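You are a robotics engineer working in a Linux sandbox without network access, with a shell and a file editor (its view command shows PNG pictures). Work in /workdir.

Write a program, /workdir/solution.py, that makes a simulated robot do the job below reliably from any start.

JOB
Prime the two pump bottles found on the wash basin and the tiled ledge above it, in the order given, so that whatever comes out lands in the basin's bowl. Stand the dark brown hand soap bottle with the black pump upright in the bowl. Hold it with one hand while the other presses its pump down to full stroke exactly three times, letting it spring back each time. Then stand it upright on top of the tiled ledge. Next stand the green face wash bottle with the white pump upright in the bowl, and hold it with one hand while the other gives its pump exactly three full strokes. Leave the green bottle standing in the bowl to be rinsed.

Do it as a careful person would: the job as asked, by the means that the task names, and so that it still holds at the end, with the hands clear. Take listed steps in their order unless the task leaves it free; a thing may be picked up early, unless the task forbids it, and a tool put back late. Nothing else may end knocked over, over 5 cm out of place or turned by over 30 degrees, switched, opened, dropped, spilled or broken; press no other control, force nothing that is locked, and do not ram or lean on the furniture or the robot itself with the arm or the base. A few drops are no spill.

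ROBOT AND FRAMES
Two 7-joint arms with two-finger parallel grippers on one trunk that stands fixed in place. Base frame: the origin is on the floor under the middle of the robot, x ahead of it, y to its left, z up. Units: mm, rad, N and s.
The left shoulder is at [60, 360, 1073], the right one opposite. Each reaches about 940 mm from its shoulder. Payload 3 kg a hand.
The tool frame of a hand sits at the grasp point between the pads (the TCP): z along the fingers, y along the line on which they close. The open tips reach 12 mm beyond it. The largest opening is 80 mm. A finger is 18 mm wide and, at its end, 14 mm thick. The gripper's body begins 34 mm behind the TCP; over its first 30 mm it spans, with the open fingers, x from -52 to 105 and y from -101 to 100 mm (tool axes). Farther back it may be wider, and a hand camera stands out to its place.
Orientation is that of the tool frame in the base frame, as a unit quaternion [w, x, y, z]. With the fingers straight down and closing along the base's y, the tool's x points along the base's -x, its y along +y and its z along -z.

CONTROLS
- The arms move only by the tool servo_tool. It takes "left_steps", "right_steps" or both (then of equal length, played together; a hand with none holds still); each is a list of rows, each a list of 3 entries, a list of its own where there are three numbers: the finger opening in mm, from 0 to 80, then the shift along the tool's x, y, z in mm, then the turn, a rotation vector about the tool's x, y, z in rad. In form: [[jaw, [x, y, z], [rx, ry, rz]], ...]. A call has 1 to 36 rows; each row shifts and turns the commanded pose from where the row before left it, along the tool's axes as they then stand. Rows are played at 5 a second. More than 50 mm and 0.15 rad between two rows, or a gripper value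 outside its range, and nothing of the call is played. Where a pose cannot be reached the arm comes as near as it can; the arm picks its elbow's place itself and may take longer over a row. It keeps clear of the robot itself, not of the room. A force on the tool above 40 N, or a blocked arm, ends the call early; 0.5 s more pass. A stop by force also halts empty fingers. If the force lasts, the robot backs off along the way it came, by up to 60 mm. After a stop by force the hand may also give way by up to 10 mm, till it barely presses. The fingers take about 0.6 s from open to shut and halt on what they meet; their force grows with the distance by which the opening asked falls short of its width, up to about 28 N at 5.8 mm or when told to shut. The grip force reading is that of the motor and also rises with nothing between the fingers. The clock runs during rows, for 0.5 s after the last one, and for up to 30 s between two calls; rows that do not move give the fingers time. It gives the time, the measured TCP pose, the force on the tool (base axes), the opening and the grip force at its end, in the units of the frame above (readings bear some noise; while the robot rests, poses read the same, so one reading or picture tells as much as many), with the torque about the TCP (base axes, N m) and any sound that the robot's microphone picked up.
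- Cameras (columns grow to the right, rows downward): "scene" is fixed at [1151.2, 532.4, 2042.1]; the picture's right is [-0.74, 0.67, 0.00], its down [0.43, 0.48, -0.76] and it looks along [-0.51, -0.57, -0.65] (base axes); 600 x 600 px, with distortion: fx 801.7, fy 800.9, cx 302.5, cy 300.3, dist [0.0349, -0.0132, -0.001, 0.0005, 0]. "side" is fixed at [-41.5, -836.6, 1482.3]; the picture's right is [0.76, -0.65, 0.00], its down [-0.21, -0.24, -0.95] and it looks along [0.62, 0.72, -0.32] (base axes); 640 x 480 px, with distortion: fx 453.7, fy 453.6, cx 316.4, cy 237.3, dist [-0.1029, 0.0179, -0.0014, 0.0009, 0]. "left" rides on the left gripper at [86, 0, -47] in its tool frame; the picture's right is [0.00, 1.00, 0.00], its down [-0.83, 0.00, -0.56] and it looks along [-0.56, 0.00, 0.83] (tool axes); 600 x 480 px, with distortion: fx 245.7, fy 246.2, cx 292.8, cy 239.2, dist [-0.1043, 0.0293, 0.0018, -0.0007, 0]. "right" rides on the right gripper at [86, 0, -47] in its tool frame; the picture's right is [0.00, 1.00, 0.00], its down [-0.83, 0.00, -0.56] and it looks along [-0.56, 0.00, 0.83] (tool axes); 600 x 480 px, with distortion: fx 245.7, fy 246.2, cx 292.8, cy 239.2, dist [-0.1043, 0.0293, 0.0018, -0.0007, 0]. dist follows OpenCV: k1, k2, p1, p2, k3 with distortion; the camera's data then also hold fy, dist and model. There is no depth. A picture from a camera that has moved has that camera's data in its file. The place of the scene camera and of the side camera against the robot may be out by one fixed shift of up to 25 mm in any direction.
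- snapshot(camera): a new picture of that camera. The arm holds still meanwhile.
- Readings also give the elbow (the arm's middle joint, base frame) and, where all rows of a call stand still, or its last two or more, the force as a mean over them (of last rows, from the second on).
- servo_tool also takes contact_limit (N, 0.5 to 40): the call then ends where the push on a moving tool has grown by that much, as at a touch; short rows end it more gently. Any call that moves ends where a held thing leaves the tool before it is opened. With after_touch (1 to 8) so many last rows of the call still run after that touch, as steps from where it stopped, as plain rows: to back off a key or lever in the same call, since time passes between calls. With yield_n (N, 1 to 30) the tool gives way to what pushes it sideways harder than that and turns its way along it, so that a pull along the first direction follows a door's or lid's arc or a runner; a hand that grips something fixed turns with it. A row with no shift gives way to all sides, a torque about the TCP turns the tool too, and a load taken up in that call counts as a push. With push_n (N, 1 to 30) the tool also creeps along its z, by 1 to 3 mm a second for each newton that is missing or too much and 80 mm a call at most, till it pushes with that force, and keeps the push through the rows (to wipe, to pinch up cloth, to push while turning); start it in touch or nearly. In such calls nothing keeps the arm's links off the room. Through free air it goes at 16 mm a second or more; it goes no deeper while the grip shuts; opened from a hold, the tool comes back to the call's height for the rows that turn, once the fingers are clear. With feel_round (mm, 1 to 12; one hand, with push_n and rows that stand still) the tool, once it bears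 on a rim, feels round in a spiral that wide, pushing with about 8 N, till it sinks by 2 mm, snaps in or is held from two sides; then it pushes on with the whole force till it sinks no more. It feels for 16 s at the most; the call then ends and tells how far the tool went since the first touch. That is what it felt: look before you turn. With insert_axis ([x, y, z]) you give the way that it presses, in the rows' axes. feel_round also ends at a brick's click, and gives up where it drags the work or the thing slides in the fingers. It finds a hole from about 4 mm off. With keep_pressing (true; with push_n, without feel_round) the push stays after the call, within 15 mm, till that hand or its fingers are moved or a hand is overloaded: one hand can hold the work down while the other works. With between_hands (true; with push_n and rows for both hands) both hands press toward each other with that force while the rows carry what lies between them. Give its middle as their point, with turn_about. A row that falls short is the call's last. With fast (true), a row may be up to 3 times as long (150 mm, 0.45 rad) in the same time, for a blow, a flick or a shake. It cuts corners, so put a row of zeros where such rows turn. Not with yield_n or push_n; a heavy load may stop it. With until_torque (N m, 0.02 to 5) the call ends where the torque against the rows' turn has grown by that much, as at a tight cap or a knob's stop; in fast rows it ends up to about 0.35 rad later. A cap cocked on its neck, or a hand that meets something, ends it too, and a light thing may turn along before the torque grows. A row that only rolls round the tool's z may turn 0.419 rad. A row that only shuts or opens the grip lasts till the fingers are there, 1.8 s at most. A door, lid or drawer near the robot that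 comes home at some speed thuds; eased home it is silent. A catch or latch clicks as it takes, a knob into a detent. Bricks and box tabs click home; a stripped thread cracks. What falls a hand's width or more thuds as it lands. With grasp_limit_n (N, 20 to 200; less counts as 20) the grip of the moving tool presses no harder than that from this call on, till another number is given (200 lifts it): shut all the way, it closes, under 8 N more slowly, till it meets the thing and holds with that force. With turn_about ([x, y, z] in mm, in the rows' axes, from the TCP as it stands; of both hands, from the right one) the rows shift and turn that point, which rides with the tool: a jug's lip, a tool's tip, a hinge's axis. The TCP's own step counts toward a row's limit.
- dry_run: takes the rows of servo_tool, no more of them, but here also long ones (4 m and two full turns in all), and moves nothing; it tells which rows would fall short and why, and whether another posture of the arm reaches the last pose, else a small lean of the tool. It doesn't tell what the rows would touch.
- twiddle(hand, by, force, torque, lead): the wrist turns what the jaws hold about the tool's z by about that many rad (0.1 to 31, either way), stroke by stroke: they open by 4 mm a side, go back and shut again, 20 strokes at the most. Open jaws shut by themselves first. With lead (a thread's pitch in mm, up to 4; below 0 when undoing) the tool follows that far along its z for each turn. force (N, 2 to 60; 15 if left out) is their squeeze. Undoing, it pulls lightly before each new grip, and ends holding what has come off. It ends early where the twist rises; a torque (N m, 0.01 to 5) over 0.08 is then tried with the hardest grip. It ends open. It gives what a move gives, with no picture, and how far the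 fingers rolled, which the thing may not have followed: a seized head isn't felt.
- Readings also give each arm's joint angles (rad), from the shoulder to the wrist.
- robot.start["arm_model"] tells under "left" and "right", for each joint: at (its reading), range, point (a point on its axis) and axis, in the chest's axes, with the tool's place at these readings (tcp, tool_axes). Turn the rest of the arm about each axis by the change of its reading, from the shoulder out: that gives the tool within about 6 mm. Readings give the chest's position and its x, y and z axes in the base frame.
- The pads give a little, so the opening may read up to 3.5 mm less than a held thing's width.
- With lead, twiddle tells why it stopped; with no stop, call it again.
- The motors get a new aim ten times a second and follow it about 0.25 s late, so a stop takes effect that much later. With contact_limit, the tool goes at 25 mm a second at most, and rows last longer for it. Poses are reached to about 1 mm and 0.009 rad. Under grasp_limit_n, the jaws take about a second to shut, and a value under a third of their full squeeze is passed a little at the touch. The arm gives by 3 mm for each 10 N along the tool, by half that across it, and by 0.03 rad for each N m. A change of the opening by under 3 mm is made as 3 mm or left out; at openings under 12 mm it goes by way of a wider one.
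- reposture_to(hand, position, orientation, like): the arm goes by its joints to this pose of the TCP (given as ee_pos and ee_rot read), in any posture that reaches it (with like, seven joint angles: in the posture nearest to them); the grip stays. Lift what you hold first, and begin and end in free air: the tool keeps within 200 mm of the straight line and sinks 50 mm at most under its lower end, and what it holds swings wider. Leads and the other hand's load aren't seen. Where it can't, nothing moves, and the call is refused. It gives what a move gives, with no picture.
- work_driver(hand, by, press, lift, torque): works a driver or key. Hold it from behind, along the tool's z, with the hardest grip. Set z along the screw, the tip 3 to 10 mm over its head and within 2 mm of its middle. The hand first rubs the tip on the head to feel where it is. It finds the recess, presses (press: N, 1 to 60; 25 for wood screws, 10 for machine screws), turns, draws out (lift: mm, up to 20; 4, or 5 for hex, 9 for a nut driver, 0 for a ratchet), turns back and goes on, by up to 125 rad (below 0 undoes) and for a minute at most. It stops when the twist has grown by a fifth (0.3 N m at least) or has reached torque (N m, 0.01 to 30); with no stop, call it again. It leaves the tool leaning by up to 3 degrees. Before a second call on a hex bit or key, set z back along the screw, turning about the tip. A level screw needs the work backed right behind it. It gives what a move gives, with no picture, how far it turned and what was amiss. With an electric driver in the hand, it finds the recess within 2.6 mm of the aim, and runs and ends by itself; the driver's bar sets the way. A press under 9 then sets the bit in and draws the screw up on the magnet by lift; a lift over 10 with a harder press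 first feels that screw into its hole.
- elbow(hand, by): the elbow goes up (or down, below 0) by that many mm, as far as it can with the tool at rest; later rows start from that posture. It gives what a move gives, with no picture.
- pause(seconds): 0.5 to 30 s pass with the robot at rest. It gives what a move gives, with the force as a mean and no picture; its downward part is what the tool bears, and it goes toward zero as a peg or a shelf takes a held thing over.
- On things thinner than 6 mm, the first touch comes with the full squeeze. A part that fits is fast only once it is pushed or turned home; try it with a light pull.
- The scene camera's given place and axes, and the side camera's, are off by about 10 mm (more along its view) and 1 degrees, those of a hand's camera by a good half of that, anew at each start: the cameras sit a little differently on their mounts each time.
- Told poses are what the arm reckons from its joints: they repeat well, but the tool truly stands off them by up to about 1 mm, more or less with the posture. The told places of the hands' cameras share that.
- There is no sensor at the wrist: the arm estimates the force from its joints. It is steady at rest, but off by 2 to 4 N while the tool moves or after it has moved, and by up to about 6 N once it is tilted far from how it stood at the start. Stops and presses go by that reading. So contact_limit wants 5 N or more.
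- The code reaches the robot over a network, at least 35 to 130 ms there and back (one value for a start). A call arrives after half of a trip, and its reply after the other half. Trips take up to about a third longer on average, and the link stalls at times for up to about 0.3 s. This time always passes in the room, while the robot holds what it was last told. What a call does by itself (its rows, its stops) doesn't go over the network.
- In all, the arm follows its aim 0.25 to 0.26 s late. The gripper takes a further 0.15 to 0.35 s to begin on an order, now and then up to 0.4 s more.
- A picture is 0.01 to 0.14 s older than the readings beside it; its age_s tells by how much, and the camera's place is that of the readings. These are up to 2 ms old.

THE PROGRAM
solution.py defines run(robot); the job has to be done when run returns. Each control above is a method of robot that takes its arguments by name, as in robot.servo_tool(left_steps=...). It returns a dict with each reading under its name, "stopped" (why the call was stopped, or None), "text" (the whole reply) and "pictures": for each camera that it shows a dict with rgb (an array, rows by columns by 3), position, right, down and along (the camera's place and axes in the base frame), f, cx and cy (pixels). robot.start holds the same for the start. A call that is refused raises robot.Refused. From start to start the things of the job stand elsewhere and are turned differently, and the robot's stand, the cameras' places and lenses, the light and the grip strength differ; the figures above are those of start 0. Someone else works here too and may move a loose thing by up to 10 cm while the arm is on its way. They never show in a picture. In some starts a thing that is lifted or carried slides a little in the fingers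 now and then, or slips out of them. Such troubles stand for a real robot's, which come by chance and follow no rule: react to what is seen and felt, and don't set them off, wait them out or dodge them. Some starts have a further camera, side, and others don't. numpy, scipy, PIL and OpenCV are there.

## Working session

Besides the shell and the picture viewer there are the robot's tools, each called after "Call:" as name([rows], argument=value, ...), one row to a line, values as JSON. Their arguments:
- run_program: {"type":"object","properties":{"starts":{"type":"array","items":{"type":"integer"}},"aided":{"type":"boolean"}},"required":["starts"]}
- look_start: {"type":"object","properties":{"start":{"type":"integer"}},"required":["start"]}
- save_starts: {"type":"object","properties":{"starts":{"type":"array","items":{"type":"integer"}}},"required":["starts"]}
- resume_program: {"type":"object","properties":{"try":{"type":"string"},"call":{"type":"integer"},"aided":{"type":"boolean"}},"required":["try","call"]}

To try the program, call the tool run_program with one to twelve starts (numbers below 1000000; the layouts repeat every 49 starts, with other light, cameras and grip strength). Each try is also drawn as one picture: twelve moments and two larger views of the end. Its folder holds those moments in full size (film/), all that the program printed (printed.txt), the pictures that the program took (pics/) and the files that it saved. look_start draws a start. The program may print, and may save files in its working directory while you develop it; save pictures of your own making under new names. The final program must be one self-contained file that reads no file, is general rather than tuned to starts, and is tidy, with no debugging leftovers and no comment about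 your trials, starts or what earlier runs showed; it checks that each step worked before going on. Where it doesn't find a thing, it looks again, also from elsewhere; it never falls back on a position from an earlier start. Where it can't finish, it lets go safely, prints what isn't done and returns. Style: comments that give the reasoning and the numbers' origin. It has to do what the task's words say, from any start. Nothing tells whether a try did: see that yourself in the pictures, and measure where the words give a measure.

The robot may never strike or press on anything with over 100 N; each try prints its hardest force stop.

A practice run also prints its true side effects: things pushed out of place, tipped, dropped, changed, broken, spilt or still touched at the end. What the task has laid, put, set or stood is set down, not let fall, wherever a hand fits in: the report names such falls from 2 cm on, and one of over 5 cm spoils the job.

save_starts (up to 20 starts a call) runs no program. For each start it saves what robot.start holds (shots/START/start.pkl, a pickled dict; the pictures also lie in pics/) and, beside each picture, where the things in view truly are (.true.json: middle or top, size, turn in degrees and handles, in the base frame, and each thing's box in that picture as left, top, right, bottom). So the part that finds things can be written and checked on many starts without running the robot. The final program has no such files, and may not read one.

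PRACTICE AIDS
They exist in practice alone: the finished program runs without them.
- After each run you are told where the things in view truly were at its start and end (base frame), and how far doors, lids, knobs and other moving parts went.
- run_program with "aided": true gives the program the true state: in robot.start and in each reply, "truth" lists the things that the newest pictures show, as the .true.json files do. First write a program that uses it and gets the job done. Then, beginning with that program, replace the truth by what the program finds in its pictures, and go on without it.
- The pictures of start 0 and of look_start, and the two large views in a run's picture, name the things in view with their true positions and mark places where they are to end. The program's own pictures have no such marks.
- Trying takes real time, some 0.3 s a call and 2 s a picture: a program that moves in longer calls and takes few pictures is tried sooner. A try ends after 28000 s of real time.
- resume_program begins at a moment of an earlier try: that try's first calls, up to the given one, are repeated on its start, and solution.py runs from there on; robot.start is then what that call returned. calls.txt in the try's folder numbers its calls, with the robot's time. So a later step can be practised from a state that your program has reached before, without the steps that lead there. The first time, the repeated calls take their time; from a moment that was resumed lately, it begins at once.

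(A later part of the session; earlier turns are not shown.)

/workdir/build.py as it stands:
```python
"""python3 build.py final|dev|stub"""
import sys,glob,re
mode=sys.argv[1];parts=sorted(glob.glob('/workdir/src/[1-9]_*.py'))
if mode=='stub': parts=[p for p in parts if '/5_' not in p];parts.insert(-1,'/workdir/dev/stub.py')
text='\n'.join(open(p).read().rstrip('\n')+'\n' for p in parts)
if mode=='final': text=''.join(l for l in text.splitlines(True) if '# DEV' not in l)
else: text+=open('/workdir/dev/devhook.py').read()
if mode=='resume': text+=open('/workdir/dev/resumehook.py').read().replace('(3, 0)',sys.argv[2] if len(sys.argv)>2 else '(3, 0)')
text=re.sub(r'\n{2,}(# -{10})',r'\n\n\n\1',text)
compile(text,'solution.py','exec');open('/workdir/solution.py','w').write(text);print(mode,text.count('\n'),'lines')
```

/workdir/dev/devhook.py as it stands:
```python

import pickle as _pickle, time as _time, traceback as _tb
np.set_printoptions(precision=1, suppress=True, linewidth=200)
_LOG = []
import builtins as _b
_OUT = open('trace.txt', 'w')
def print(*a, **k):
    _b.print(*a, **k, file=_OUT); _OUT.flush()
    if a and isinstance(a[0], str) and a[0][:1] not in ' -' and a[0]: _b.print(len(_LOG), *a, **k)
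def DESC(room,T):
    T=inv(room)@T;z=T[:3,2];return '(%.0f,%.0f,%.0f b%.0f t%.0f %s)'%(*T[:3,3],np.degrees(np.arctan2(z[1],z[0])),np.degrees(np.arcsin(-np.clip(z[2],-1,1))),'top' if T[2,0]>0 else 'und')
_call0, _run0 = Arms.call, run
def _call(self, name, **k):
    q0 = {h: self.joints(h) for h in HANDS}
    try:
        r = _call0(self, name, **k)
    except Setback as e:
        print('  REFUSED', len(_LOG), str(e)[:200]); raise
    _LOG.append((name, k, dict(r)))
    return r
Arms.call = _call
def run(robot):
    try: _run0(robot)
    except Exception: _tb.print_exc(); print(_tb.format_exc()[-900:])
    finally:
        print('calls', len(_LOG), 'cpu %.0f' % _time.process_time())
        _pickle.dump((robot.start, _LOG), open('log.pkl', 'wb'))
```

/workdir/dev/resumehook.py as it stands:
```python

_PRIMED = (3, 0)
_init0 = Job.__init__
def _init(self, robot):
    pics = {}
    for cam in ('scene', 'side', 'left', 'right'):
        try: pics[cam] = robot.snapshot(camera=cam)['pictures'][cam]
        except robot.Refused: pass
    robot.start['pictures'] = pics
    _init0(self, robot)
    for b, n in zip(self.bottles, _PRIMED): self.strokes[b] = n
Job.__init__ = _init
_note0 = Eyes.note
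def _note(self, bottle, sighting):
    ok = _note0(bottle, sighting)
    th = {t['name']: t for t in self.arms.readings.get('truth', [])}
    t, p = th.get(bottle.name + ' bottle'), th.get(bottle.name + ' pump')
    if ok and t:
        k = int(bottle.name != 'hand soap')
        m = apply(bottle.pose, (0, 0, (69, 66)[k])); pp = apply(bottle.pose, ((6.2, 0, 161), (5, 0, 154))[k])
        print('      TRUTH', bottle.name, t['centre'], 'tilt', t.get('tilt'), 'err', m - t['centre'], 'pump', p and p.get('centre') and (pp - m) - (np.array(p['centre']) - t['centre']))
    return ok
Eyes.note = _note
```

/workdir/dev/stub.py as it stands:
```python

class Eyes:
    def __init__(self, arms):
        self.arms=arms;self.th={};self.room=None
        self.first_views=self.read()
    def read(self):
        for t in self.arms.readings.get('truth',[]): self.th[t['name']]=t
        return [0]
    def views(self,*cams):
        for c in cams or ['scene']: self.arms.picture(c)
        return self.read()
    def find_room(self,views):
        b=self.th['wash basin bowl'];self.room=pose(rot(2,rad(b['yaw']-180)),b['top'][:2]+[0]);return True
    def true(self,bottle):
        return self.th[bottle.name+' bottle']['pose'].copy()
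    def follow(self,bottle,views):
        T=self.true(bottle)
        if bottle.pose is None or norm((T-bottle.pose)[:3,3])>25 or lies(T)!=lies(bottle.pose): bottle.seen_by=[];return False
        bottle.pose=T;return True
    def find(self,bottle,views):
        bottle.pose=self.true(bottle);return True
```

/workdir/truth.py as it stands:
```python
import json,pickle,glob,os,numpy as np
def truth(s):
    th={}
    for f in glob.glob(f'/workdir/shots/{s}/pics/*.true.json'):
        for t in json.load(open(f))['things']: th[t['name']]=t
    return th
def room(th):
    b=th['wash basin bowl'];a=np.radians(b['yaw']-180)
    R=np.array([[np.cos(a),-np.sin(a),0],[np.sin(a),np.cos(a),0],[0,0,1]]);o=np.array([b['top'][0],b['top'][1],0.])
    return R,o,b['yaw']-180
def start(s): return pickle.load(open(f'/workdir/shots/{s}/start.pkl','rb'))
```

```bash
cd /workdir && cat dev/fake.py; cat dev/brief.sh
```

```text
"""kinematic stand-in for the robot: python3 dev/fake.py [-v] [-r] starts..."""
import sys,io,contextlib,time,os;sys.path[:0]=['/workdir','/workdir/dev']
import glob
parts=[p for p in sorted(glob.glob('/workdir/src/[1-9]_*.py')) if '/5_' not in p];parts.insert(-1,'/workdir/dev/stub.py')
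for p in parts: exec(compile(open(p).read(),p,'exec'))
exec(open('/workdir/dev/devhook.py').read().split('_call0')[0]);print=_b.print
from truth import truth,start
NAMES=(('hand soap',-152),('face wash',-90))
class Fake:
    class Refused(Exception): pass
    def __init__(s,n,rand=False,slip=False):
        s.th=truth(n%49);st=start(n%49);s.rng=np.random.default_rng(n);s.t=0;s.calls=0
        b=s.th['wash basin bowl'];s.room=pose(rot(2,rad(b['yaw']-180)),b['top'][:2]+[0]);s.B=the_bottles()
        for b,(nm,a) in zip(s.B,NAMES):
            t=s.th[nm+' bottle'];b.pose=pose(rot(2,rad(t['yaw']+a)),t['centre'][:2]+[t['foot_top_z'][0]]);b.n=0;b.down=False
        if rand:
            U=s.rng.uniform
            s.B[0].pose=s.room@pose(rot(2,U(-4,4)),(U(195,255),U(-255,-50) if U()<.85 else U(80,190),DECK_Z));s.B[1].pose=s.room@pose(rot(2,U(-4,4)),(U(317,420),U(-230,240),LEDGE_Z))
        s.q={h:np.array(st[h+'_joint angles']) for h in HANDS};s.cmd={h:tool_pose(h,s.q[h]) for h in HANDS};s.open={h:80. for h in HANDS};s.held={h:None for h in HANDS};s.F={h:0 for h in HANDS}
        s.slip=int(s.rng.integers(0,3)) if slip else -1;s.grips=0;s.heldcalls=0;s.worst=(99,);s.start=s.reply()
    def reply(s,stopped=None):
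        r=dict(t=round(s.t,1),stopped=stopped,pictures={})
        for h in HANDS:
            T=tool_pose(h,s.q[h]);x,y,z,w=Rotation.from_matrix(T[:3,:3]).as_quat()
            r.update({h+'_ee_pos':T[:3,3]+s.rng.normal(0,.3,3),h+'_ee_rot':[w,x,y,z],h+'_joint angles':s.q[h],h+'_opening':round(s.open[h],1),h+'_grasp_force':30*(s.held[h] is not None),h+'_wrist_force':np.array([0,0,s.F[h]])+s.rng.normal(0,.7,3)})
        r['truth']=[s.th['wash basin bowl']]
        for b,(nm,a) in zip(s.B,NAMES):
            r['truth']+=[dict(name=nm+' bottle',centre=list(b.pose[:3,3]),yaw=np.degrees(heading(b.pose))-a,pose=b.pose,tilt=0,foot_top_z=[b.pose[2,3]]),dict(name=nm+' pump',now=11*b.down)]
        return r
    def snapshot(s,camera): r=s.reply();r['pictures'][camera]=None;return r
    def pause(s,seconds): s.t+=seconds;return s.reply()
    def ground(s,p):
        u,v,z=apply(inv(s.room),p);return LEDGE_Z if u>290 else DECK_Z if u>160 else BOWL_Z
    def servo_tool(s,contact_limit=None,**k):
        s.calls+=1;(key,rows),=k.items();h=key[:-6];s.t+=.7;stop=None;track=[];drift=s.rng.normal(0,.03)
        assert 1<=len(rows)<=36
        for j,d,r in rows:
            assert norm(d)<=50 and norm(r)<=.15 and 0<=j<=80
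            s.t+=.2;s.cmd[h]=s.cmd[h]@pose(Rotation.from_rotvec(r).as_matrix(),d);T=s.cmd[h];s.F[h]=0
            if s.held[h] and j>s.open[h]+3: b=s.held[h][0];s.held[h]=None;b.pose=pose(rot(2,heading(b.pose)),(*b.pose[:2,3],s.ground(b.pose[:3,3])))
            if not s.held[h]:
                for b in s.B:
                    p=apply(inv(b.pose),apply(T,(0,0,3)))
                    if j==0 and s.open[h]>30 and norm(p[:2])<8 and 60<p[2]<140: s.held[h]=(b,inv(T)@b.pose);s.open[h]=2*b.collar[2] if p[2]>110 else 2*b.half_axes[0 if lies(b.pose) else 1];s.lifted=b.pose.copy()
                if not s.held[h]: s.open[h]=j
            if s.held[h] and s.slip>=0 and s.lifted is not None and norm((s.held[h][0].pose-s.lifted)[:3,3])>100:
                s.lifted=None;s.slip-=1
                if s.slip<0:
                    b=s.held[h][0];s.held[h]=None;s.open[h]=0;U=s.rng.uniform
                    while True:
                        spin=-b.long_axis+s.rng.choice([-1,1])*np.pi/2 if b.half_axes[0]!=b.half_axes[1] else s.rng.choice([-1,1])*U(.9,np.pi)
                        P=pose(aimed(U(-4,4),0,spin),(U(-70,70),U(-115,115),BOWL_Z+b.half_axes[1]))@pose(p=(0,0,-60))
                        e=apply(P,[(0,0,0),(0,0,100),(0,0,b.top)])
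                        if (np.abs(e[:2,0])<85).all() and (np.abs(e[:2,1])<130).all() and abs(e[2,0])<115 and abs(e[2,1])<175: break
                    b.pose=s.room@P;s.fell=(b.name[:4],np.round(e[0,:2]),np.round(e[2,:2]));s.cmd[h]=tool_pose(h,s.q[h]);return s.reply('the held thing left the tool')
            if s.held[h]:
                b,g=s.held[h];foot=(T@g)[:3,3];pen=s.ground(foot)-foot[2]
                if pen>0 and pen<60:
                    T=shifted(T,pen*UP);s.F[h]=pen/.2
                b.pose=T@g
            elif s.open[h]<5:
                for b in s.B:
                    low=moved(T,hand_balls(0)[-16:]);low=low[np.argmin(low[:,2]-low[:,3])];p=apply(inv(b.pose),low[:3]-low[3]*UP)
                    if norm(p[:2])<16 and p[2]<b.top:
                        pen=b.top-11-p[2];s.F[h]=max(pen/.3,min((b.top-p[2])/.3,15));T=shifted(T,s.F[h]*.3*UP)
                        if pen>4.5 and not b.down: b.down=True;b.n+=1
                    elif norm(p[:2])<16: b.down=False
            Tm=MIRROR@T@MIRROR if h=='left' else T;q=s.q[h][None]
            q0=q
            for G in between(frames('right',q)[:,8],Tm[None],2)+[Tm[None]]:
                X,J=jacobian(q);q=q+least_change(J,np.c_[(G[:,:3,3]-X[:,:3,3])/300,turn_between(X,G)])
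            n=np.linalg.svd(J[0].T)[2][-1];q=q+n*np.sign(n[0])*drift*norm(q-q0)*(3 if abs(q[0,1])<.25 else .7)
            if joint_room(q)[0]<-.0 : stop='joint end';print('  JOINT END',q);s.cmd[h]=tool_pose(h,s.q[h]);break
            s.q[h]=q[0];track.append(q[0])
            if contact_limit and s.F[h]>contact_limit or s.F[h]>40: stop='the force on the tool changed';s.cmd[h]=T;s.F[h]=0;break
        if track:
            ob=Obstacles(s.room);Q=np.array(track);g=ob.whole_gap(h,Q,s.open[h]).min()
            for b in s.B:
                if not any(x and x[0] is b for x in s.held.values()): g=min(g,Obstacles(pose(p=(5000,0,0)),moved(b.pose,b.balls)).whole_gap(h,Q,s.open[h]).min())
            g=min(g,ball_gap(robot_balls(h,Q,s.open[h])[:,:-16],robot_balls(OTHER[h],s.q[OTHER[h]],s.open[OTHER[h]])[0]).min())
            s.worst=min(s.worst,(round(float(g),1),s.calls))
        return s.reply(stop)
if __name__=='__main__':
  for n in [int(a) for a in sys.argv[1:] if a[0]!='-']:
    f=Fake(n,'-r' in sys.argv,'-s' in sys.argv);t=time.time();out=io.StringIO()
    with contextlib.redirect_stdout(sys.stdout if '-v' in sys.argv else out): run(f)
    o=out.getvalue();ok=[b.n for b in f.B]==[3,3] and f.B[0].pose[2,3]==LEDGE_Z and f.B[1].pose[2,3]==BOWL_Z
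    print(n,'OK' if ok else 'FAIL','t%.0f cpu%.0f calls%d'%(f.t,time.time()-t,f.calls),'gap',f.worst,getattr(f,'fell',''),' '.join(__import__('re').findall(r' m(-?\d+) ',o)),'off',max(__import__('re').findall(r'off (\S+)',o)+['0']),[l.strip()[:70] for l in o.splitlines() if l[:3] in('Set','Not','Giv') or 'SPARE' in l or 'END' in l],flush=True)
for r in "$@"; do echo "== $r"; grep -h "^-- \|SPARE\|Setback\|lifted\|down\|sunk\|stands\|  grip" $r/trace.txt | tr '\n' ' ' | sed 's/-- /\n/g; s/stopped in row [0-9]* ([a-z]*/st/g; s/  */ /g; s/\[[^]]*\] \[[^]]*\]//g; s/try [0-9.]* //g' | cut -c1-290; echo; done
```

```bash
cd /workdir
for r in runs/01[469]_* runs/02[04]_*; do n=$(grep -c "  stage" $r/trace.txt); m=$(grep -c "^-- move" $r/trace.txt); p=$(grep -c "^-- prime" $r/trace.txt); d=$((n-m-2*p)); [ $d -ne 0 ] && echo $r lookouts $d; done; for r in runs/025_*; do echo $r $(wc -l < $r/calls.txt) $(cat $r/printed.txt | tr '\n' ' '); done
(OMP_NUM_THREADS=1 python3 dev/fake.py $(seq 0 2 48) > /tmp/f0.txt 2>&1 &) ; (OMP_NUM_THREADS=1 python3 dev/fake.py $(seq 1 2 48) > /tmp/f1.txt 2>&1 &); sleep 560; cat /tmp/f0.txt /tmp/f1.txt | cut -c1-150
```

```text
runs/016_start203 lookouts -1
runs/016_start207 lookouts 6
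runs/019_start223 lookouts -1
runs/024_start241 lookouts 1
runs/024_start243 lookouts 1
runs/024_start247 lookouts -1
runs/025_start249 192
runs/025_start250 217
runs/025_start254 192
runs/025_start258 279 Setback: the hand soap bottle doesn't stand where it was put The hand soap bottle wasn't seen at the end.
runs/025_start263 199
runs/025_start270 192 Setback: the left arm strays from the posture that was foreseen
runs/025_start275 216
runs/025_start281 198
runs/025_start288 191 Setback: the hand soap bottle doesn't stand where it was put
runs/025_start292 209 Setback: the face wash bottle slid in the fingers
runs/025_start294 190
runs/025_start299 245
0 OK t299 cpu59 calls125 gap (8.1, 80)  129 139 116 122 127 off 0.08 []
2 OK t299 cpu50 calls126 gap (9.8, 63)  109 143 120 111 139 off 0.09 []
4 OK t309 cpu38 calls126 gap (5.7, 63)  101 141 109 119 137 off 0.10 []
6 OK t308 cpu52 calls125 gap (6.2, 80)  128 142 129 90 135 off 0.11 []
8 OK t307 cpu51 calls126 gap (6.7, 88)  127 142 130 107 140 off 0.16 []
10 OK t299 cpu47 calls124 gap (7.2, 96)  117 135 122 114 136 off 0.28 []
12 OK t308 cpu51 calls127 gap (9.1, 81)  121 140 116 126 130 off 0.07 []
14 OK t304 cpu59 calls124 gap (8.7, 62)  126 141 123 117 137 off 0.14 []
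16 OK t302 cpu42 calls126 gap (5.6, 63)  113 138 102 122 134 off 0.07 []
18 OK t307 cpu45 calls124 gap (5.6, 12)  114 144 129 120 138 off 0.11 []
20 OK t291 cpu46 calls125 gap (11.1, 12)  104 133 114 116 132 off 0.12 []
1 OK t295 cpu49 calls128 gap (6.0, 64)  123 135 121 103 132 off 0.05 []
3 OK t296 cpu56 calls124 gap (5.0, 12)  114 148 129 125 141 off 0.11 []
5 OK t400 cpu91 calls161 gap (3.2, 12)  54 101 102 140 129 124 140 off 0.15 ['SPARE', 'SPARE']
7 OK t301 cpu46 calls124 gap (5.4, 12)  120 139 114 107 139 off 0.07 []
9 OK t296 cpu44 calls123 gap (7.2, 120)  103 137 130 114 130 off 0.13 []
11 OK t310 cpu48 calls125 gap (5.2, 63)  107 143 113 117 138 off 0.17 []
13 OK t309 cpu45 calls124 gap (3.8, 20)  61 144 105 87 136 off 0.11 []
15 OK t306 cpu43 calls127 gap (6.3, 82)  120 142 127 101 141 off 0.18 []
17 OK t290 cpu43 calls125 gap (10.5, 12)  121 135 123 125 131 off 0.09 []
19 OK t319 cpu55 calls123 gap (5.2, 12)  115 143 115 126 142 off 0.15 []grep: runs/014_start200/trace.txt: No such file or directory
grep: runs/014_start200/trace.txt: No such file or directory
grep: runs/014_start200/trace.txt: No such file or directory
grep: runs/014_start201/trace.txt: No such file or directory
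grep: runs/014_start201/trace.txt: No such file or directory
grep: runs/014_start201/trace.txt: No such file or directory
grep: runs/014_start202/trace.txt: No such file or directory
grep: runs/014_start202/trace.txt: No such file or directory
grep: runs/014_start202/trace.txt: No such file or directory
```

```bash
cd /workdir; sleep 420; cat /tmp/f0.txt /tmp/f1.txt | awk '{print $2}' | sort | uniq -c; cat /tmp/f0.txt /tmp/f1.txt | grep -v "\[\]$" | cut -c1-200; pgrep -fc fake.py; for s in 250 275 299 288; do echo $s; ls runs/025_start$s/pics | grep png | sed 's/.png//' | sed 's/^[0-9]*_//' | cut -c1-2 | tr '\n' ' '; echo; done
```

```text
     45 OK
24 OK t306 cpu49 calls128 gap (7.2, 125)  124 134 129 113 129 off 0.10 ['Setback: the left arm strays from the posture that was foreseen']
28 OK t351 cpu63 calls142 gap (8.1, 12)  113 125 136 128 119 128 off 0.16 ['SPARE']
30 OK t388 cpu67 calls160 gap (5.3, 12)  111 118 136 108 108 134 135 off 0.08 ['SPARE', 'Setback: the right arm strays from the posture that was foreseen']
5 OK t400 cpu91 calls161 gap (3.2, 12)  54 101 102 140 129 124 140 off 0.15 ['SPARE', 'SPARE']
2
250
le ri sc si le ri sc si le ri sc si ri sc si ri ri ri le ri sc si le sc si le le le le ri sc si ri sc si ri ri le ri sc si ri sc si ri ri ri le ri sc si ri sc si ri ri ri le ri sc si le sc le le le ri sc si 
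275
le ri sc si le ri sc si le ri sc si le si le le le le ri sc si ri si ri ri ri le ri sc si le si le le le ri sc si le si le le le le ri sc si ri si ri ri ri le ri sc si le si le le le ri sc si 
299
le ri sc si le ri sc si le ri sc si ri sc ri ri ri le ri sc si le sc si le le le le ri sc si le sc le le le le ri sc si ri sc si ri ri le ri sc si ri sc si ri ri ri le ri sc si ri sc si ri ri ri le ri sc si ri sc si ri ri le ri sc si 
288
le ri sc si le ri sc si le ri sc si le sc si le le le le ri sc si le sc si le le le ri sc si ri sc si ri ri ri le ri sc si ri sc si ri ri ri le ri sc si le sc si le le le ri sc si 
```

```bash
cd /workdir && sleep 100; cat /tmp/f0.txt /tmp/f1.txt | awk '{print $2}' | sort | uniq -c; python3 build.py final && cp solution.py dev/final_v7.py && rm -rf dev/src_v7 && cp -r src dev/src_v7; awk 'length>120' solution.py | wc -l; grep -c DEV solution.py; python3 -m pyflakes solution.py 2>&1 | head; grep -n "print(" solution.py
```

```text
     49 OK
final 1630 lines
0
0
python3.13: No module named pyflakes
1615:                print(f"Setback: {setback}")
1625:        print(f"Giving up: {reason}.")
1630:        print(f"Not done: {name}.")
```

Call:
run_program(starts=[300,301,302,303,304,305,306,307,308,309,310,311])

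```text
start 300: the program ran to its end; ended at 422 s after 203 calls; force stops 0; side effects: none; picture: runs/052_start300/film.png
truly, at the start (base frame, mm): hand soap bottle middle [621.0, -72.0, 949.0], turned -111.0 degrees; wash basin bowl top [410.0, 155.0, 766.0], turned 180.0 degrees; hand soap pump middle [620.0, -66.0, 1041.0], slid to -0.0 (shut 0.0, open 11.0); tiled ledge top [800.0, -200.0, 1195.0], turned 180.0 degrees; face wash bottle middle [829.0, 143.0, 1261.0], turned -77.0 degrees; face wash pump middle [824.0, 141.0, 1349.0], slid to -0.0 (shut 0.0, open 11.0)
truly, at the end (base frame, mm): hand soap bottle middle [757.0, -146.0, 1264.0], turned -134.0 degrees; wash basin bowl top [410.0, 155.0, 766.0], turned 180.0 degrees; hand soap pump middle [758.0, -140.0, 1356.0], slid to -0.0 (shut 0.0, open 11.0); tiled ledge top [800.0, -200.0, 1195.0], turned 180.0 degrees; face wash bottle middle [372.0, 155.0, 833.0], turned 14.0 degrees; face wash pump middle [374.0, 150.0, 921.0], slid to -0.0 (shut 0.0, open 11.0)
truly, parts that move: hand soap pump slides from 0 (shut) to 11 (open) mm: -0 at the start, -0 to 11 on the way, -0 at the end; face wash pump slides from 0 (shut) to 11 (open) mm: -0 at the start, -0 to 11 on the way, -0 at the end; dental wall cabinet right door turns from 0 (shut) to 100 (open) degrees: 0 at the start, 0 to 0 on the way, 0 at the end; vanity mirror glass turns from 0 (shut) to 50 (open) degrees: 0 at the start, 0 to 0 on the way, 0 at the end; basin tap lever turns from 0 (shut) to 24 (open) degrees: -0 at the start, -0 to -0 on the way, -0 at the end; basin tap collar turns from -45 (shut) to 45 (open) degrees: 0 at the start, 0 to 0 on the way, 0 at the end; full flush key slides from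 0 (shut) to 5 (open) mm: -0 at the start, -0 to -0 on the way, -0 at the end

start 301: the program ran to its end; ended at 402 s after 190 calls; force stops 0; side effects: none; picture: runs/052_start301/film.png
truly, at the start (base frame, mm): hand soap bottle middle [586.0, 6.0, 949.0], turned 36.0 degrees; wash basin bowl top [360.0, 155.0, 766.0], turned -180.0 degrees; hand soap pump middle [583.0, 0.0, 1041.0], slid to -0.0 (shut 0.0, open 11.0); tiled ledge top [750.0, -200.0, 1195.0], turned -180.0 degrees; face wash bottle middle [771.0, 23.0, 1261.0], turned 84.0 degrees; face wash pump middle [776.0, 22.0, 1349.0], slid to -0.0 (shut 0.0, open 11.0)
truly, at the end (base frame, mm): hand soap bottle middle [720.0, 396.0, 1264.0], turned -59.0 degrees; wash basin bowl top [360.0, 155.0, 766.0], turned -180.0 degrees; hand soap pump middle [715.0, 399.0, 1356.0], slid to -0.0 (shut 0.0, open 11.0); tiled ledge top [750.0, -200.0, 1195.0], turned -180.0 degrees; face wash bottle middle [370.0, 231.0, 833.0], turned 170.0 degrees; face wash pump middle [371.0, 237.0, 921.0], slid to -0.0 (shut 0.0, open 11.0)
truly, parts that move: hand soap pump slides from 0 (shut) to 11 (open) mm: -0 at the start, -0 to 11 on the way, -0 at the end; face wash pump slides from 0 (shut) to 11 (open) mm: -0 at the start, -0 to 11 on the way, -0 at the end; dental wall cabinet right door turns from 0 (shut) to 100 (open) degrees: 0 at the start, 0 to 0 on the way, 0 at the end; full flush key slides from 0 (shut) to 5 (open) mm: -0 at the start, -0 to -0 on the way, -0 at the end; basin tap lever turns from 0 (shut) to 24 (open) degrees: -0 at the start, -0 to -0 on the way, -0 at the end; basin tap collar turns from -45 (shut) to 45 (open) degrees: 0 at the start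, 0 to 0 on the way, 0 at the end

start 302: the program ran to its end; ended at 406 s after 195 calls; force stops 0; side effects: none; picture: runs/052_start302/film.png
truly, at the start (base frame, mm): hand soap bottle middle [649.0, 33.0, 949.0], turned 48.0 degrees; wash basin bowl top [410.0, 155.0, 766.0], turned 180.0 degrees; hand soap pump middle [648.0, 27.0, 1041.0], slid to -0.0 (shut 0.0, open 11.0); tiled ledge top [800.0, -200.0, 1195.0], turned 180.0 degrees; face wash bottle middle [727.0, 168.0, 1261.0], turned -95.0 degrees; face wash pump middle [722.0, 168.0, 1349.0], slid to -0.0 (shut 0.0, open 11.0)
truly, at the end (base frame, mm): hand soap bottle middle [755.0, -146.0, 1264.0], turned 64.0 degrees; wash basin bowl top [410.0, 155.0, 766.0], turned 180.0 degrees; hand soap pump middle [755.0, -152.0, 1356.0], slid to -0.0 (shut 0.0, open 11.0); tiled ledge top [800.0, -200.0, 1195.0], turned 180.0 degrees; face wash bottle middle [381.0, 209.0, 833.0], turned -145.0 degrees; face wash pump middle [378.0, 214.0, 921.0], slid to -0.0 (shut 0.0, open 11.0)
truly, parts that move: hand soap pump slides from 0 (shut) to 11 (open) mm: -0 at the start, -0 to 11 on the way, -0 at the end; face wash pump slides from 0 (shut) to 11 (open) mm: -0 at the start, -0 to 11 on the way, -0 at the end; dental wall cabinet right door turns from 0 (shut) to 100 (open) degrees: 0 at the start, 0 to 0 on the way, 0 at the end; basin tap lever turns from 0 (shut) to 24 (open) degrees: -0 at the start, -0 to -0 on the way, -0 at the end; basin tap collar turns from -45 (shut) to 45 (open) degrees: 0 at the start, 0 to 0 on the way, 0 at the end; electric toothbrush power button slides from 0 (shut) to 3 (open) mm: -0 at the start, -0 to -0 on the way, -0 at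 the end

start 303: the program ran to its end; ended at 382 s after 184 calls; force stops 0; side effects: none; picture: runs/052_start303/film.png
truly, at the start (base frame, mm): hand soap bottle middle [603.0, 79.0, 949.0], turned 54.0 degrees; wash basin bowl top [360.0, 255.0, 766.0], turned -180.0 degrees; hand soap pump middle [602.0, 73.0, 1041.0], slid to -0.0 (shut 0.0, open 11.0); tiled ledge top [750.0, -100.0, 1195.0], turned -180.0 degrees; face wash bottle middle [692.0, 89.0, 1261.0], turned -56.0 degrees; face wash pump middle [688.0, 86.0, 1349.0], slid to -0.0 (shut 0.0, open 11.0); deodorant cap middle [732.0, -348.0, 1306.0], turned -120.0 degrees; body oil cap middle [728.0, -408.0, 1311.0], turned -120.0 degrees; deodorant stick middle [732.0, -348.0, 1245.0], turned -120.0 degrees; body oil bottle middle [728.0, -408.0, 1248.0], turned -120.0 degrees; hair paste cap middle [732.0, -465.0, 1270.0], turned -120.0 degrees; serum bottle middle [772.0, -326.0, 1265.0], turned -120.0 degrees; serum cap middle [772.0, -326.0, 1348.0], turned -120.0 degrees; perfume cap middle [774.0, -428.0, 1341.0], turned -120.0 degrees; perfume bottle middle [774.0, -428.0, 1261.0], turned -120.0 degrees; black basket middle [774.0, -402.0, 1242.0], turned 180.0 degrees
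truly, at the end (base frame, mm): hand soap bottle middle [722.0, 395.0, 1264.0], turned 174.0 degrees; wash basin bowl top [360.0, 255.0, 766.0], turned -180.0 degrees; hand soap pump middle [727.0, 398.0, 1356.0], slid to -0.0 (shut 0.0, open 11.0); tiled ledge top [750.0, -100.0, 1195.0], turned -180.0 degrees; face wash bottle middle [334.0, 309.0, 833.0], turned -131.0 degrees; face wash pump middle [330.0, 313.0, 921.0], slid to -0.0 (shut 0.0, open 11.0)
truly, parts that move: hand soap pump slides from 0 (shut) to 11 (open) mm: -0 at the start, -0 to 11 on the way, -0 at the end; face wash pump slides from 0 (shut) to 11 (open) mm: -0 at the start, -0 to 11 on the way, -0 at the end; limescale remover trigger turns from 0 (shut) to 20 (open) degrees: -0 at the start, -0 to -0 on the way, -0 at the end; basin tap lever turns from 0 (shut) to 24 (open) degrees: -0 at the start, -0 to -0 on the way, -0 at the end; basin tap collar turns from -45 (shut) to 45 (open) degrees: 0 at the start, 0 to 0 on the way, 0 at the end; full flush key slides from 0 (shut) to 5 (open) mm: -0 at the start, -0 to -0 on the way, -0 at the end; short flush key slides from 0 (shut) to 5 (open) mm: -0 at the start, -0 to -0 on the way, -0 at the end

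start 304: the program ran to its end; ended at 420 s after 191 calls; force stops 0; side effects: none; picture: runs/052_start304/film.png
truly, at the start (base frame, mm): hand soap bottle middle [614.0, 132.0, 949.0], turned 155.0 degrees; wash basin bowl top [410.0, 255.0, 766.0], turned -180.0 degrees; hand soap pump middle [620.0, 132.0, 1041.0], slid to -0.0 (shut 0.0, open 11.0); tiled ledge top [800.0, -100.0, 1195.0], turned -180.0 degrees; face wash bottle middle [802.0, 376.0, 1261.0], turned -39.0 degrees; face wash pump middle [799.0, 372.0, 1349.0], slid to -0.0 (shut 0.0, open 11.0); deodorant cap middle [782.0, -348.0, 1306.0], turned -120.0 degrees; body oil cap middle [778.0, -408.0, 1311.0], turned -120.0 degrees; deodorant stick middle [782.0, -348.0, 1245.0], turned -120.0 degrees; body oil bottle middle [778.0, -408.0, 1248.0], turned -120.0 degrees; hair paste cap middle [782.0, -465.0, 1270.0], turned -120.0 degrees; serum bottle middle [822.0, -326.0, 1265.0], turned -120.0 degrees; serum cap middle [822.0, -326.0, 1348.0], turned -120.0 degrees; perfume cap middle [824.0, -428.0, 1341.0], turned -120.0 degrees; perfume bottle middle [824.0, -428.0, 1261.0], turned -120.0 degrees; black basket middle [824.0, -402.0, 1242.0], turned 180.0 degrees
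truly, at the end (base frame, mm): hand soap bottle middle [756.0, -42.0, 1264.0], turned 154.0 degrees; wash basin bowl top [410.0, 255.0, 766.0], turned -180.0 degrees; hand soap pump middle [762.0, -41.0, 1356.0], slid to -0.0 (shut 0.0, open 11.0); tiled ledge top [800.0, -100.0, 1195.0], turned -180.0 degrees; face wash bottle middle [381.0, 313.0, 833.0], turned -130.0 degrees; face wash pump middle [377.0, 316.0, 921.0], slid to -0.0 (shut 0.0, open 11.0)
truly, parts that move: hand soap pump slides from 0 (shut) to 11 (open) mm: -0 at the start, -0 to 11 on the way, -0 at the end; face wash pump slides from 0 (shut) to 11 (open) mm: -0 at the start, -0 to 11 on the way, -0 at the end; basin tap lever turns from 0 (shut) to 24 (open) degrees: -0 at the start, -0 to -0 on the way, -0 at the end; basin tap collar turns from -45 (shut) to 45 (open) degrees: 0 at the start, 0 to 0 on the way, 0 at the end; full flush key slides from 0 (shut) to 5 (open) mm: -0 at the start, -0 to -0 on the way, -0 at the end

start 305: the program ran to its end; ended at 416 s after 194 calls; force stops 0; side effects: none; picture: runs/052_start305/film.png
truly, at the start (base frame, mm): hand soap bottle middle [615.0, 41.0, 949.0], turned -37.0 degrees; wash basin bowl top [410.0, 155.0, 766.0], turned -180.0 degrees; hand soap pump middle [609.0, 42.0, 1041.0], slid to -0.0 (shut 0.0, open 11.0); tiled ledge top [800.0, -200.0, 1195.0], turned -180.0 degrees; face wash bottle middle [743.0, 52.0, 1261.0], turned 125.0 degrees; face wash pump middle [747.0, 55.0, 1349.0], slid to -0.0 (shut 0.0, open 11.0)
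truly, at the end (base frame, mm): hand soap bottle middle [772.0, 398.0, 1264.0], turned -78.0 degrees; wash basin bowl top [410.0, 155.0, 766.0], turned -180.0 degrees; hand soap pump middle [767.0, 403.0, 1356.0], slid to -0.0 (shut 0.0, open 11.0); tiled ledge top [800.0, -200.0, 1195.0], turned -180.0 degrees; face wash bottle middle [419.0, 233.0, 833.0], turned -175.0 degrees; face wash pump middle [419.0, 239.0, 921.0], slid to -0.0 (shut 0.0, open 11.0)
truly, parts that move: hand soap pump slides from 0 (shut) to 11 (open) mm: -0 at the start, -0 to 11 on the way, -0 at the end; face wash pump slides from 0 (shut) to 11 (open) mm: -0 at the start, -0 to 11 on the way, -0 at the end; dental wall cabinet right door turns from 0 (shut) to 100 (open) degrees: 0 at the start, 0 to 0 on the way, 0 at the end; vanity mirror glass turns from 0 (shut) to 50 (open) degrees: 0 at the start, 0 to 0 on the way, 0 at the end; basin tap lever turns from 0 (shut) to 24 (open) degrees: -0 at the start, -0 to -0 on the way, -0 at the end; basin tap collar turns from -45 (shut) to 45 (open) degrees: 0 at the start, 0 to 0 on the way, 0 at the end

start 306: the program ran to its end; ended at 514 s after 242 calls; force stops 0; side effects: none; picture: runs/052_start306/film.png
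truly, at the start (base frame, mm): hand soap bottle middle [612.0, -64.0, 949.0], turned -174.0 degrees; wash basin bowl top [360.0, 105.0, 766.0], turned -180.0 degrees; hand soap pump middle [617.0, -60.0, 1041.0], slid to -0.0 (shut 0.0, open 11.0); tiled ledge top [750.0, -250.0, 1195.0], turned -180.0 degrees; face wash bottle middle [703.0, -12.0, 1261.0], turned 10.0 degrees; face wash pump middle [704.0, -17.0, 1349.0], slid to -0.0 (shut 0.0, open 11.0)
truly, at the end (base frame, mm): hand soap bottle middle [722.0, 305.0, 1264.0], turned -137.0 degrees; wash basin bowl top [360.0, 105.0, 766.0], turned -180.0 degrees; hand soap pump middle [724.0, 311.0, 1356.0], slid to -0.0 (shut 0.0, open 11.0); tiled ledge top [750.0, -250.0, 1195.0], turned -180.0 degrees; face wash bottle middle [373.0, 184.0, 833.0], turned 171.0 degrees; face wash pump middle [373.0, 189.0, 921.0], slid to -0.0 (shut 0.0, open 11.0)
truly, parts that move: hand soap pump slides from 0 (shut) to 11 (open) mm: -0 at the start, -0 to 11 on the way, -0 at the end; face wash pump slides from 0 (shut) to 11 (open) mm: -0 at the start, -0 to 11 on the way, -0 at the end; dental wall cabinet right door turns from 0 (shut) to 100 (open) degrees: 0 at the start, 0 to 0 on the way, 0 at the end; basin tap lever turns from 0 (shut) to 24 (open) degrees: -0 at the start, -0 to -0 on the way, -0 at the end; basin tap collar turns from -45 (shut) to 45 (open) degrees: 0 at the start, 0 to 0 on the way, 0 at the end; electric toothbrush power button slides from 0 (shut) to 3 (open) mm: -0 at the start, -0 to -0 on the way, -0 at the end
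Setback: the face wash bottle slid in the fingers
Setback: the left hand stayed 7 mm short: stopped in row 15 (left hand): the held thing left the tool; the commanded pose is now the measured one

start 307: the program ran to its end; ended at 397 s after 190 calls; force stops 1, the hardest at 40 N; side effects: none; picture: runs/052_start307/film.png
truly, at the start (base frame, mm): hand soap bottle middle [647.0, -15.0, 949.0], turned -13.0 degrees; wash basin bowl top [410.0, 155.0, 766.0], turned 180.0 degrees; hand soap pump middle [641.0, -17.0, 1041.0], slid to -0.0 (shut 0.0, open 11.0); tiled ledge top [800.0, -200.0, 1195.0], turned 180.0 degrees; face wash bottle middle [766.0, -69.0, 1261.0], turned -72.0 degrees; face wash pump middle [761.0, -71.0, 1349.0], slid to -0.0 (shut 0.0, open 11.0)
truly, at the end (base frame, mm): hand soap bottle middle [773.0, 333.0, 1264.0], turned -84.0 degrees; wash basin bowl top [410.0, 155.0, 766.0], turned 180.0 degrees; hand soap pump middle [769.0, 338.0, 1356.0], slid to -0.0 (shut 0.0, open 11.0); tiled ledge top [800.0, -200.0, 1195.0], turned 180.0 degrees; face wash bottle middle [381.0, 205.0, 833.0], turned -136.0 degrees; face wash pump middle [378.0, 209.0, 921.0], slid to -0.0 (shut 0.0, open 11.0)
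truly, parts that move: hand soap pump slides from 0 (shut) to 11 (open) mm: -0 at the start, -0 to 11 on the way, -0 at the end; face wash pump slides from 0 (shut) to 11 (open) mm: -0 at the start, -0 to 11 on the way, -0 at the end; dental wall cabinet right door turns from 0 (shut) to 100 (open) degrees: 0 at the start, 0 to 0 on the way, 0 at the end; basin tap lever turns from 0 (shut) to 24 (open) degrees: -0 at the start, -0 to -0 on the way, -0 at the end; basin tap collar turns from -45 (shut) to 45 (open) degrees: 0 at the start, 0 to 0 on the way, 0 at the end; full flush key slides from 0 (shut) to 5 (open) mm: -0 at the start, -0 to -0 on the way, -0 at the end

start 308: the program ran to its end; ended at 470 s after 226 calls; force stops 0; side effects: none; picture: runs/052_start308/film.png
truly, at the start (base frame, mm): hand soap bottle middle [408.0, -401.0, 949.0], turned 110.0 degrees; wash basin bowl top [435.0, -74.0, 766.0], turned 135.0 degrees; hand soap pump middle [413.0, -405.0, 1041.0], slid to -0.0 (shut 0.0, open 11.0); tiled ledge top [460.0, -601.0, 1195.0], turned 135.0 degrees; face wash bottle middle [582.0, -466.0, 1261.0], turned 153.0 degrees; face wash pump middle [584.0, -461.0, 1349.0], slid to -0.0 (shut 0.0, open 11.0)
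truly, at the end (base frame, mm): hand soap bottle middle [788.0, -230.0, 1264.0], turned 109.0 degrees; wash basin bowl top [435.0, -74.0, 766.0], turned 135.0 degrees; hand soap pump middle [792.0, -234.0, 1356.0], slid to -0.0 (shut 0.0, open 11.0); tiled ledge top [460.0, -601.0, 1195.0], turned 135.0 degrees; face wash bottle middle [498.0, -25.0, 833.0], turned 104.0 degrees; face wash pump middle [503.0, -24.0, 921.0], slid to -0.0 (shut 0.0, open 11.0); nose spray cap middle [553.0, -573.0, 1277.0], turned -170.0 degrees; deodorant cap middle [272.0, -764.0, 1306.0], turned -165.0 degrees; hay fever tablet box middle [499.0, -664.0, 1283.0], turned -141.0 degrees; nose spray bottle middle [553.0, -573.0, 1229.0], turned -170.0 degrees; serum cap middle [315.0, -776.0, 1348.0], turned -165.0 degrees; cotton pad box middle [484.0, -658.0, 1229.0], turned 133.0 degrees; serum bottle middle [315.0, -776.0, 1265.0], turned -165.0 degrees
truly, parts that move: hand soap pump slides from 0 (shut) to 11 (open) mm: -0 at the start, -0 to 11 on the way, -0 at the end; face wash pump slides from 0 (shut) to 11 (open) mm: -0 at the start, -0 to 11 on the way, -0 at the end; basin tap lever turns from 0 (shut) to 24 (open) degrees: -0 at the start, -0 to -0 on the way, -0 at the end; basin tap collar turns from -45 (shut) to 45 (open) degrees: 0 at the start, 0 to 0 on the way, 0 at the end; full flush key slides from 0 (shut) to 5 (open) mm: -0 at the start, -0 to -0 on the way, -0 at the end
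Setback: the hand soap bottle slid in the fingers
Setback: the hand soap bottle doesn't stand where it was put

start 309: the program ran to its end; ended at 428 s after 209 calls; force stops 0; side effects: none; picture: runs/052_start309/film.png
truly, at the start (base frame, mm): hand soap bottle middle [695.0, 226.0, 949.0], turned 131.0 degrees; wash basin bowl top [460.0, 305.0, 766.0], turned -180.0 degrees; hand soap pump middle [701.0, 224.0, 1041.0], slid to -0.0 (shut 0.0, open 11.0); tiled ledge top [850.0, -50.0, 1195.0], turned -180.0 degrees; face wash bottle middle [794.0, 463.0, 1261.0], turned -69.0 degrees; face wash pump middle [789.0, 461.0, 1349.0], slid to -0.0 (shut 0.0, open 11.0); body oil cap middle [828.0, -358.0, 1311.0], turned -120.0 degrees; body oil bottle middle [828.0, -358.0, 1248.0], turned -120.0 degrees; deodorant cap middle [832.0, -298.0, 1306.0], turned -120.0 degrees; hair paste cap middle [832.0, -415.0, 1270.0], turned -120.0 degrees; deodorant stick middle [832.0, -298.0, 1245.0], turned -120.0 degrees; face wipe pack middle [802.0, -513.0, 1209.0]; perfume cap middle [874.0, -378.0, 1341.0], turned -120.0 degrees; perfume bottle middle [874.0, -378.0, 1261.0], turned -120.0 degrees; black basket middle [874.0, -352.0, 1242.0], turned 180.0 degrees; serum bottle middle [872.0, -276.0, 1265.0], turned -120.0 degrees
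truly, at the end (base frame, mm): hand soap bottle middle [808.0, -1.0, 1264.0], turned 102.0 degrees; wash basin bowl top [460.0, 305.0, 766.0], turned -180.0 degrees; hand soap pump middle [812.0, -6.0, 1356.0], slid to -0.0 (shut 0.0, open 11.0); tiled ledge top [850.0, -50.0, 1195.0], turned -180.0 degrees; face wash bottle middle [431.0, 252.0, 833.0], turned -3.0 degrees; face wash pump middle [431.0, 247.0, 921.0], slid to -0.0 (shut 0.0, open 11.0)
truly, parts that move: hand soap pump slides from 0 (shut) to 11 (open) mm: -0 at the start, -0 to 11 on the way, -0 at the end; face wash pump slides from 0 (shut) to 11 (open) mm: -0 at the start, -0 to 11 on the way, -0 at the end; basin tap lever turns from 0 (shut) to 24 (open) degrees: -0 at the start, -0 to -0 on the way, -0 at the end; basin tap collar turns from -45 (shut) to 45 (open) degrees: 0 at the start, 0 to 0 on the way, 0 at the end; full flush key slides from 0 (shut) to 5 (open) mm: -0 at the start, -0 to -0 on the way, -0 at the end; short flush key slides from 0 (shut) to 5 (open) mm: -0 at the start, -0 to -0 on the way, -0 at the end

start 310: the program ran to its end; ended at 394 s after 195 calls; force stops 0; side effects: none; picture: runs/052_start310/film.png
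truly, at the start (base frame, mm): hand soap bottle middle [578.0, 98.0, 949.0], turned 54.0 degrees; wash basin bowl top [360.0, 205.0, 766.0], turned -180.0 degrees; hand soap pump middle [577.0, 92.0, 1041.0], slid to -0.0 (shut 0.0, open 11.0); tiled ledge top [750.0, -150.0, 1195.0], turned -180.0 degrees; face wash bottle middle [696.0, 125.0, 1261.0], turned -176.0 degrees; face wash pump middle [696.0, 130.0, 1349.0], slid to -0.0 (shut 0.0, open 11.0)
truly, at the end (base frame, mm): hand soap bottle middle [721.0, 444.0, 1264.0], turned -46.0 degrees; wash basin bowl top [360.0, 205.0, 766.0], turned -180.0 degrees; hand soap pump middle [715.0, 446.0, 1356.0], slid to -0.0 (shut 0.0, open 11.0); tiled ledge top [750.0, -150.0, 1195.0], turned -180.0 degrees; face wash bottle middle [322.0, 202.0, 833.0], turned -66.0 degrees; face wash pump middle [318.0, 199.0, 921.0], slid to -0.0 (shut 0.0, open 11.0)
truly, parts that move: hand soap pump slides from 0 (shut) to 11 (open) mm: -0 at the start, -0 to 11 on the way, -0 at the end; face wash pump slides from 0 (shut) to 11 (open) mm: -0 at the start, -0 to 11 on the way, -0 at the end; dental wall cabinet right door turns from 0 (shut) to 100 (open) degrees: 0 at the start, 0 to 0 on the way, 0 at the end; basin tap lever turns from 0 (shut) to 24 (open) degrees: -0 at the start, -0 to -0 on the way, -0 at the end; basin tap collar turns from -45 (shut) to 45 (open) degrees: 0 at the start, 0 to 0 on the way, 0 at the end; full flush key slides from 0 (shut) to 5 (open) mm: -0 at the start, -0 to -0 on the way, -0 at the end

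start 311: the program ran to its end; ended at 441 s after 210 calls; force stops 0; side effects: none; picture: runs/052_start311/film.png
truly, at the start (base frame, mm): hand soap bottle middle [562.0, 65.0, 949.0], turned -163.0 degrees; wash basin bowl top [360.0, 205.0, 766.0], turned -180.0 degrees; hand soap pump middle [566.0, 69.0, 1041.0], slid to -0.0 (shut 0.0, open 11.0); tiled ledge top [750.0, -150.0, 1195.0], turned -180.0 degrees; face wash bottle middle [719.0, 327.0, 1261.0], turned -136.0 degrees; face wash pump middle [715.0, 331.0, 1349.0], slid to -0.0 (shut 0.0, open 11.0); deodorant cap middle [732.0, -398.0, 1306.0], turned -120.0 degrees; deodorant stick middle [732.0, -398.0, 1245.0], turned -120.0 degrees; body oil bottle middle [728.0, -458.0, 1248.0], turned -120.0 degrees; serum bottle middle [772.0, -376.0, 1265.0], turned -120.0 degrees; serum cap middle [772.0, -376.0, 1348.0], turned -120.0 degrees; hair paste cap middle [732.0, -515.0, 1270.0], turned -120.0 degrees; hair paste pot middle [732.0, -515.0, 1230.0], turned -120.0 degrees; black basket middle [774.0, -452.0, 1242.0], turned 180.0 degrees; toner cap middle [818.0, -376.0, 1335.0], turned -120.0 degrees; toner bottle middle [818.0, -376.0, 1258.0], turned -120.0 degrees
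truly, at the end (base frame, mm): hand soap bottle middle [706.0, -36.0, 1264.0], turned -121.0 degrees; wash basin bowl top [360.0, 205.0, 766.0], turned -180.0 degrees; hand soap pump middle [706.0, -29.0, 1356.0], slid to -0.0 (shut 0.0, open 11.0); tiled ledge top [750.0, -150.0, 1195.0], turned -180.0 degrees; face wash bottle middle [321.0, 203.0, 833.0], turned -66.0 degrees; face wash pump middle [316.0, 200.0, 921.0], slid to -0.0 (shut 0.0, open 11.0)
truly, parts that move: hand soap pump slides from 0 (shut) to 11 (open) mm: -0 at the start, -0 to 11 on the way, -0 at the end; face wash pump slides from 0 (shut) to 11 (open) mm: -0 at the start, -0 to 11 on the way, -0 at the end; short flush key slides from 0 (shut) to 5 (open) mm: -0 at the start, -0 to -0 on the way, -0 at the end; basin tap lever turns from 0 (shut) to 24 (open) degrees: -0 at the start, -0 to -0 on the way, -0 at the end; basin tap collar turns from -45 (shut) to 45 (open) degrees: 0 at the start, 0 to 0 on the way, 0 at the end; full flush key slides from 0 (shut) to 5 (open) mm: -0 at the start, -0 to -0 on the way, -0 at the end
Setback: the left hand stayed 1 mm short: stopped in row 6 (left hand): the held thing left the tool; the commanded pose is now the measured one
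```

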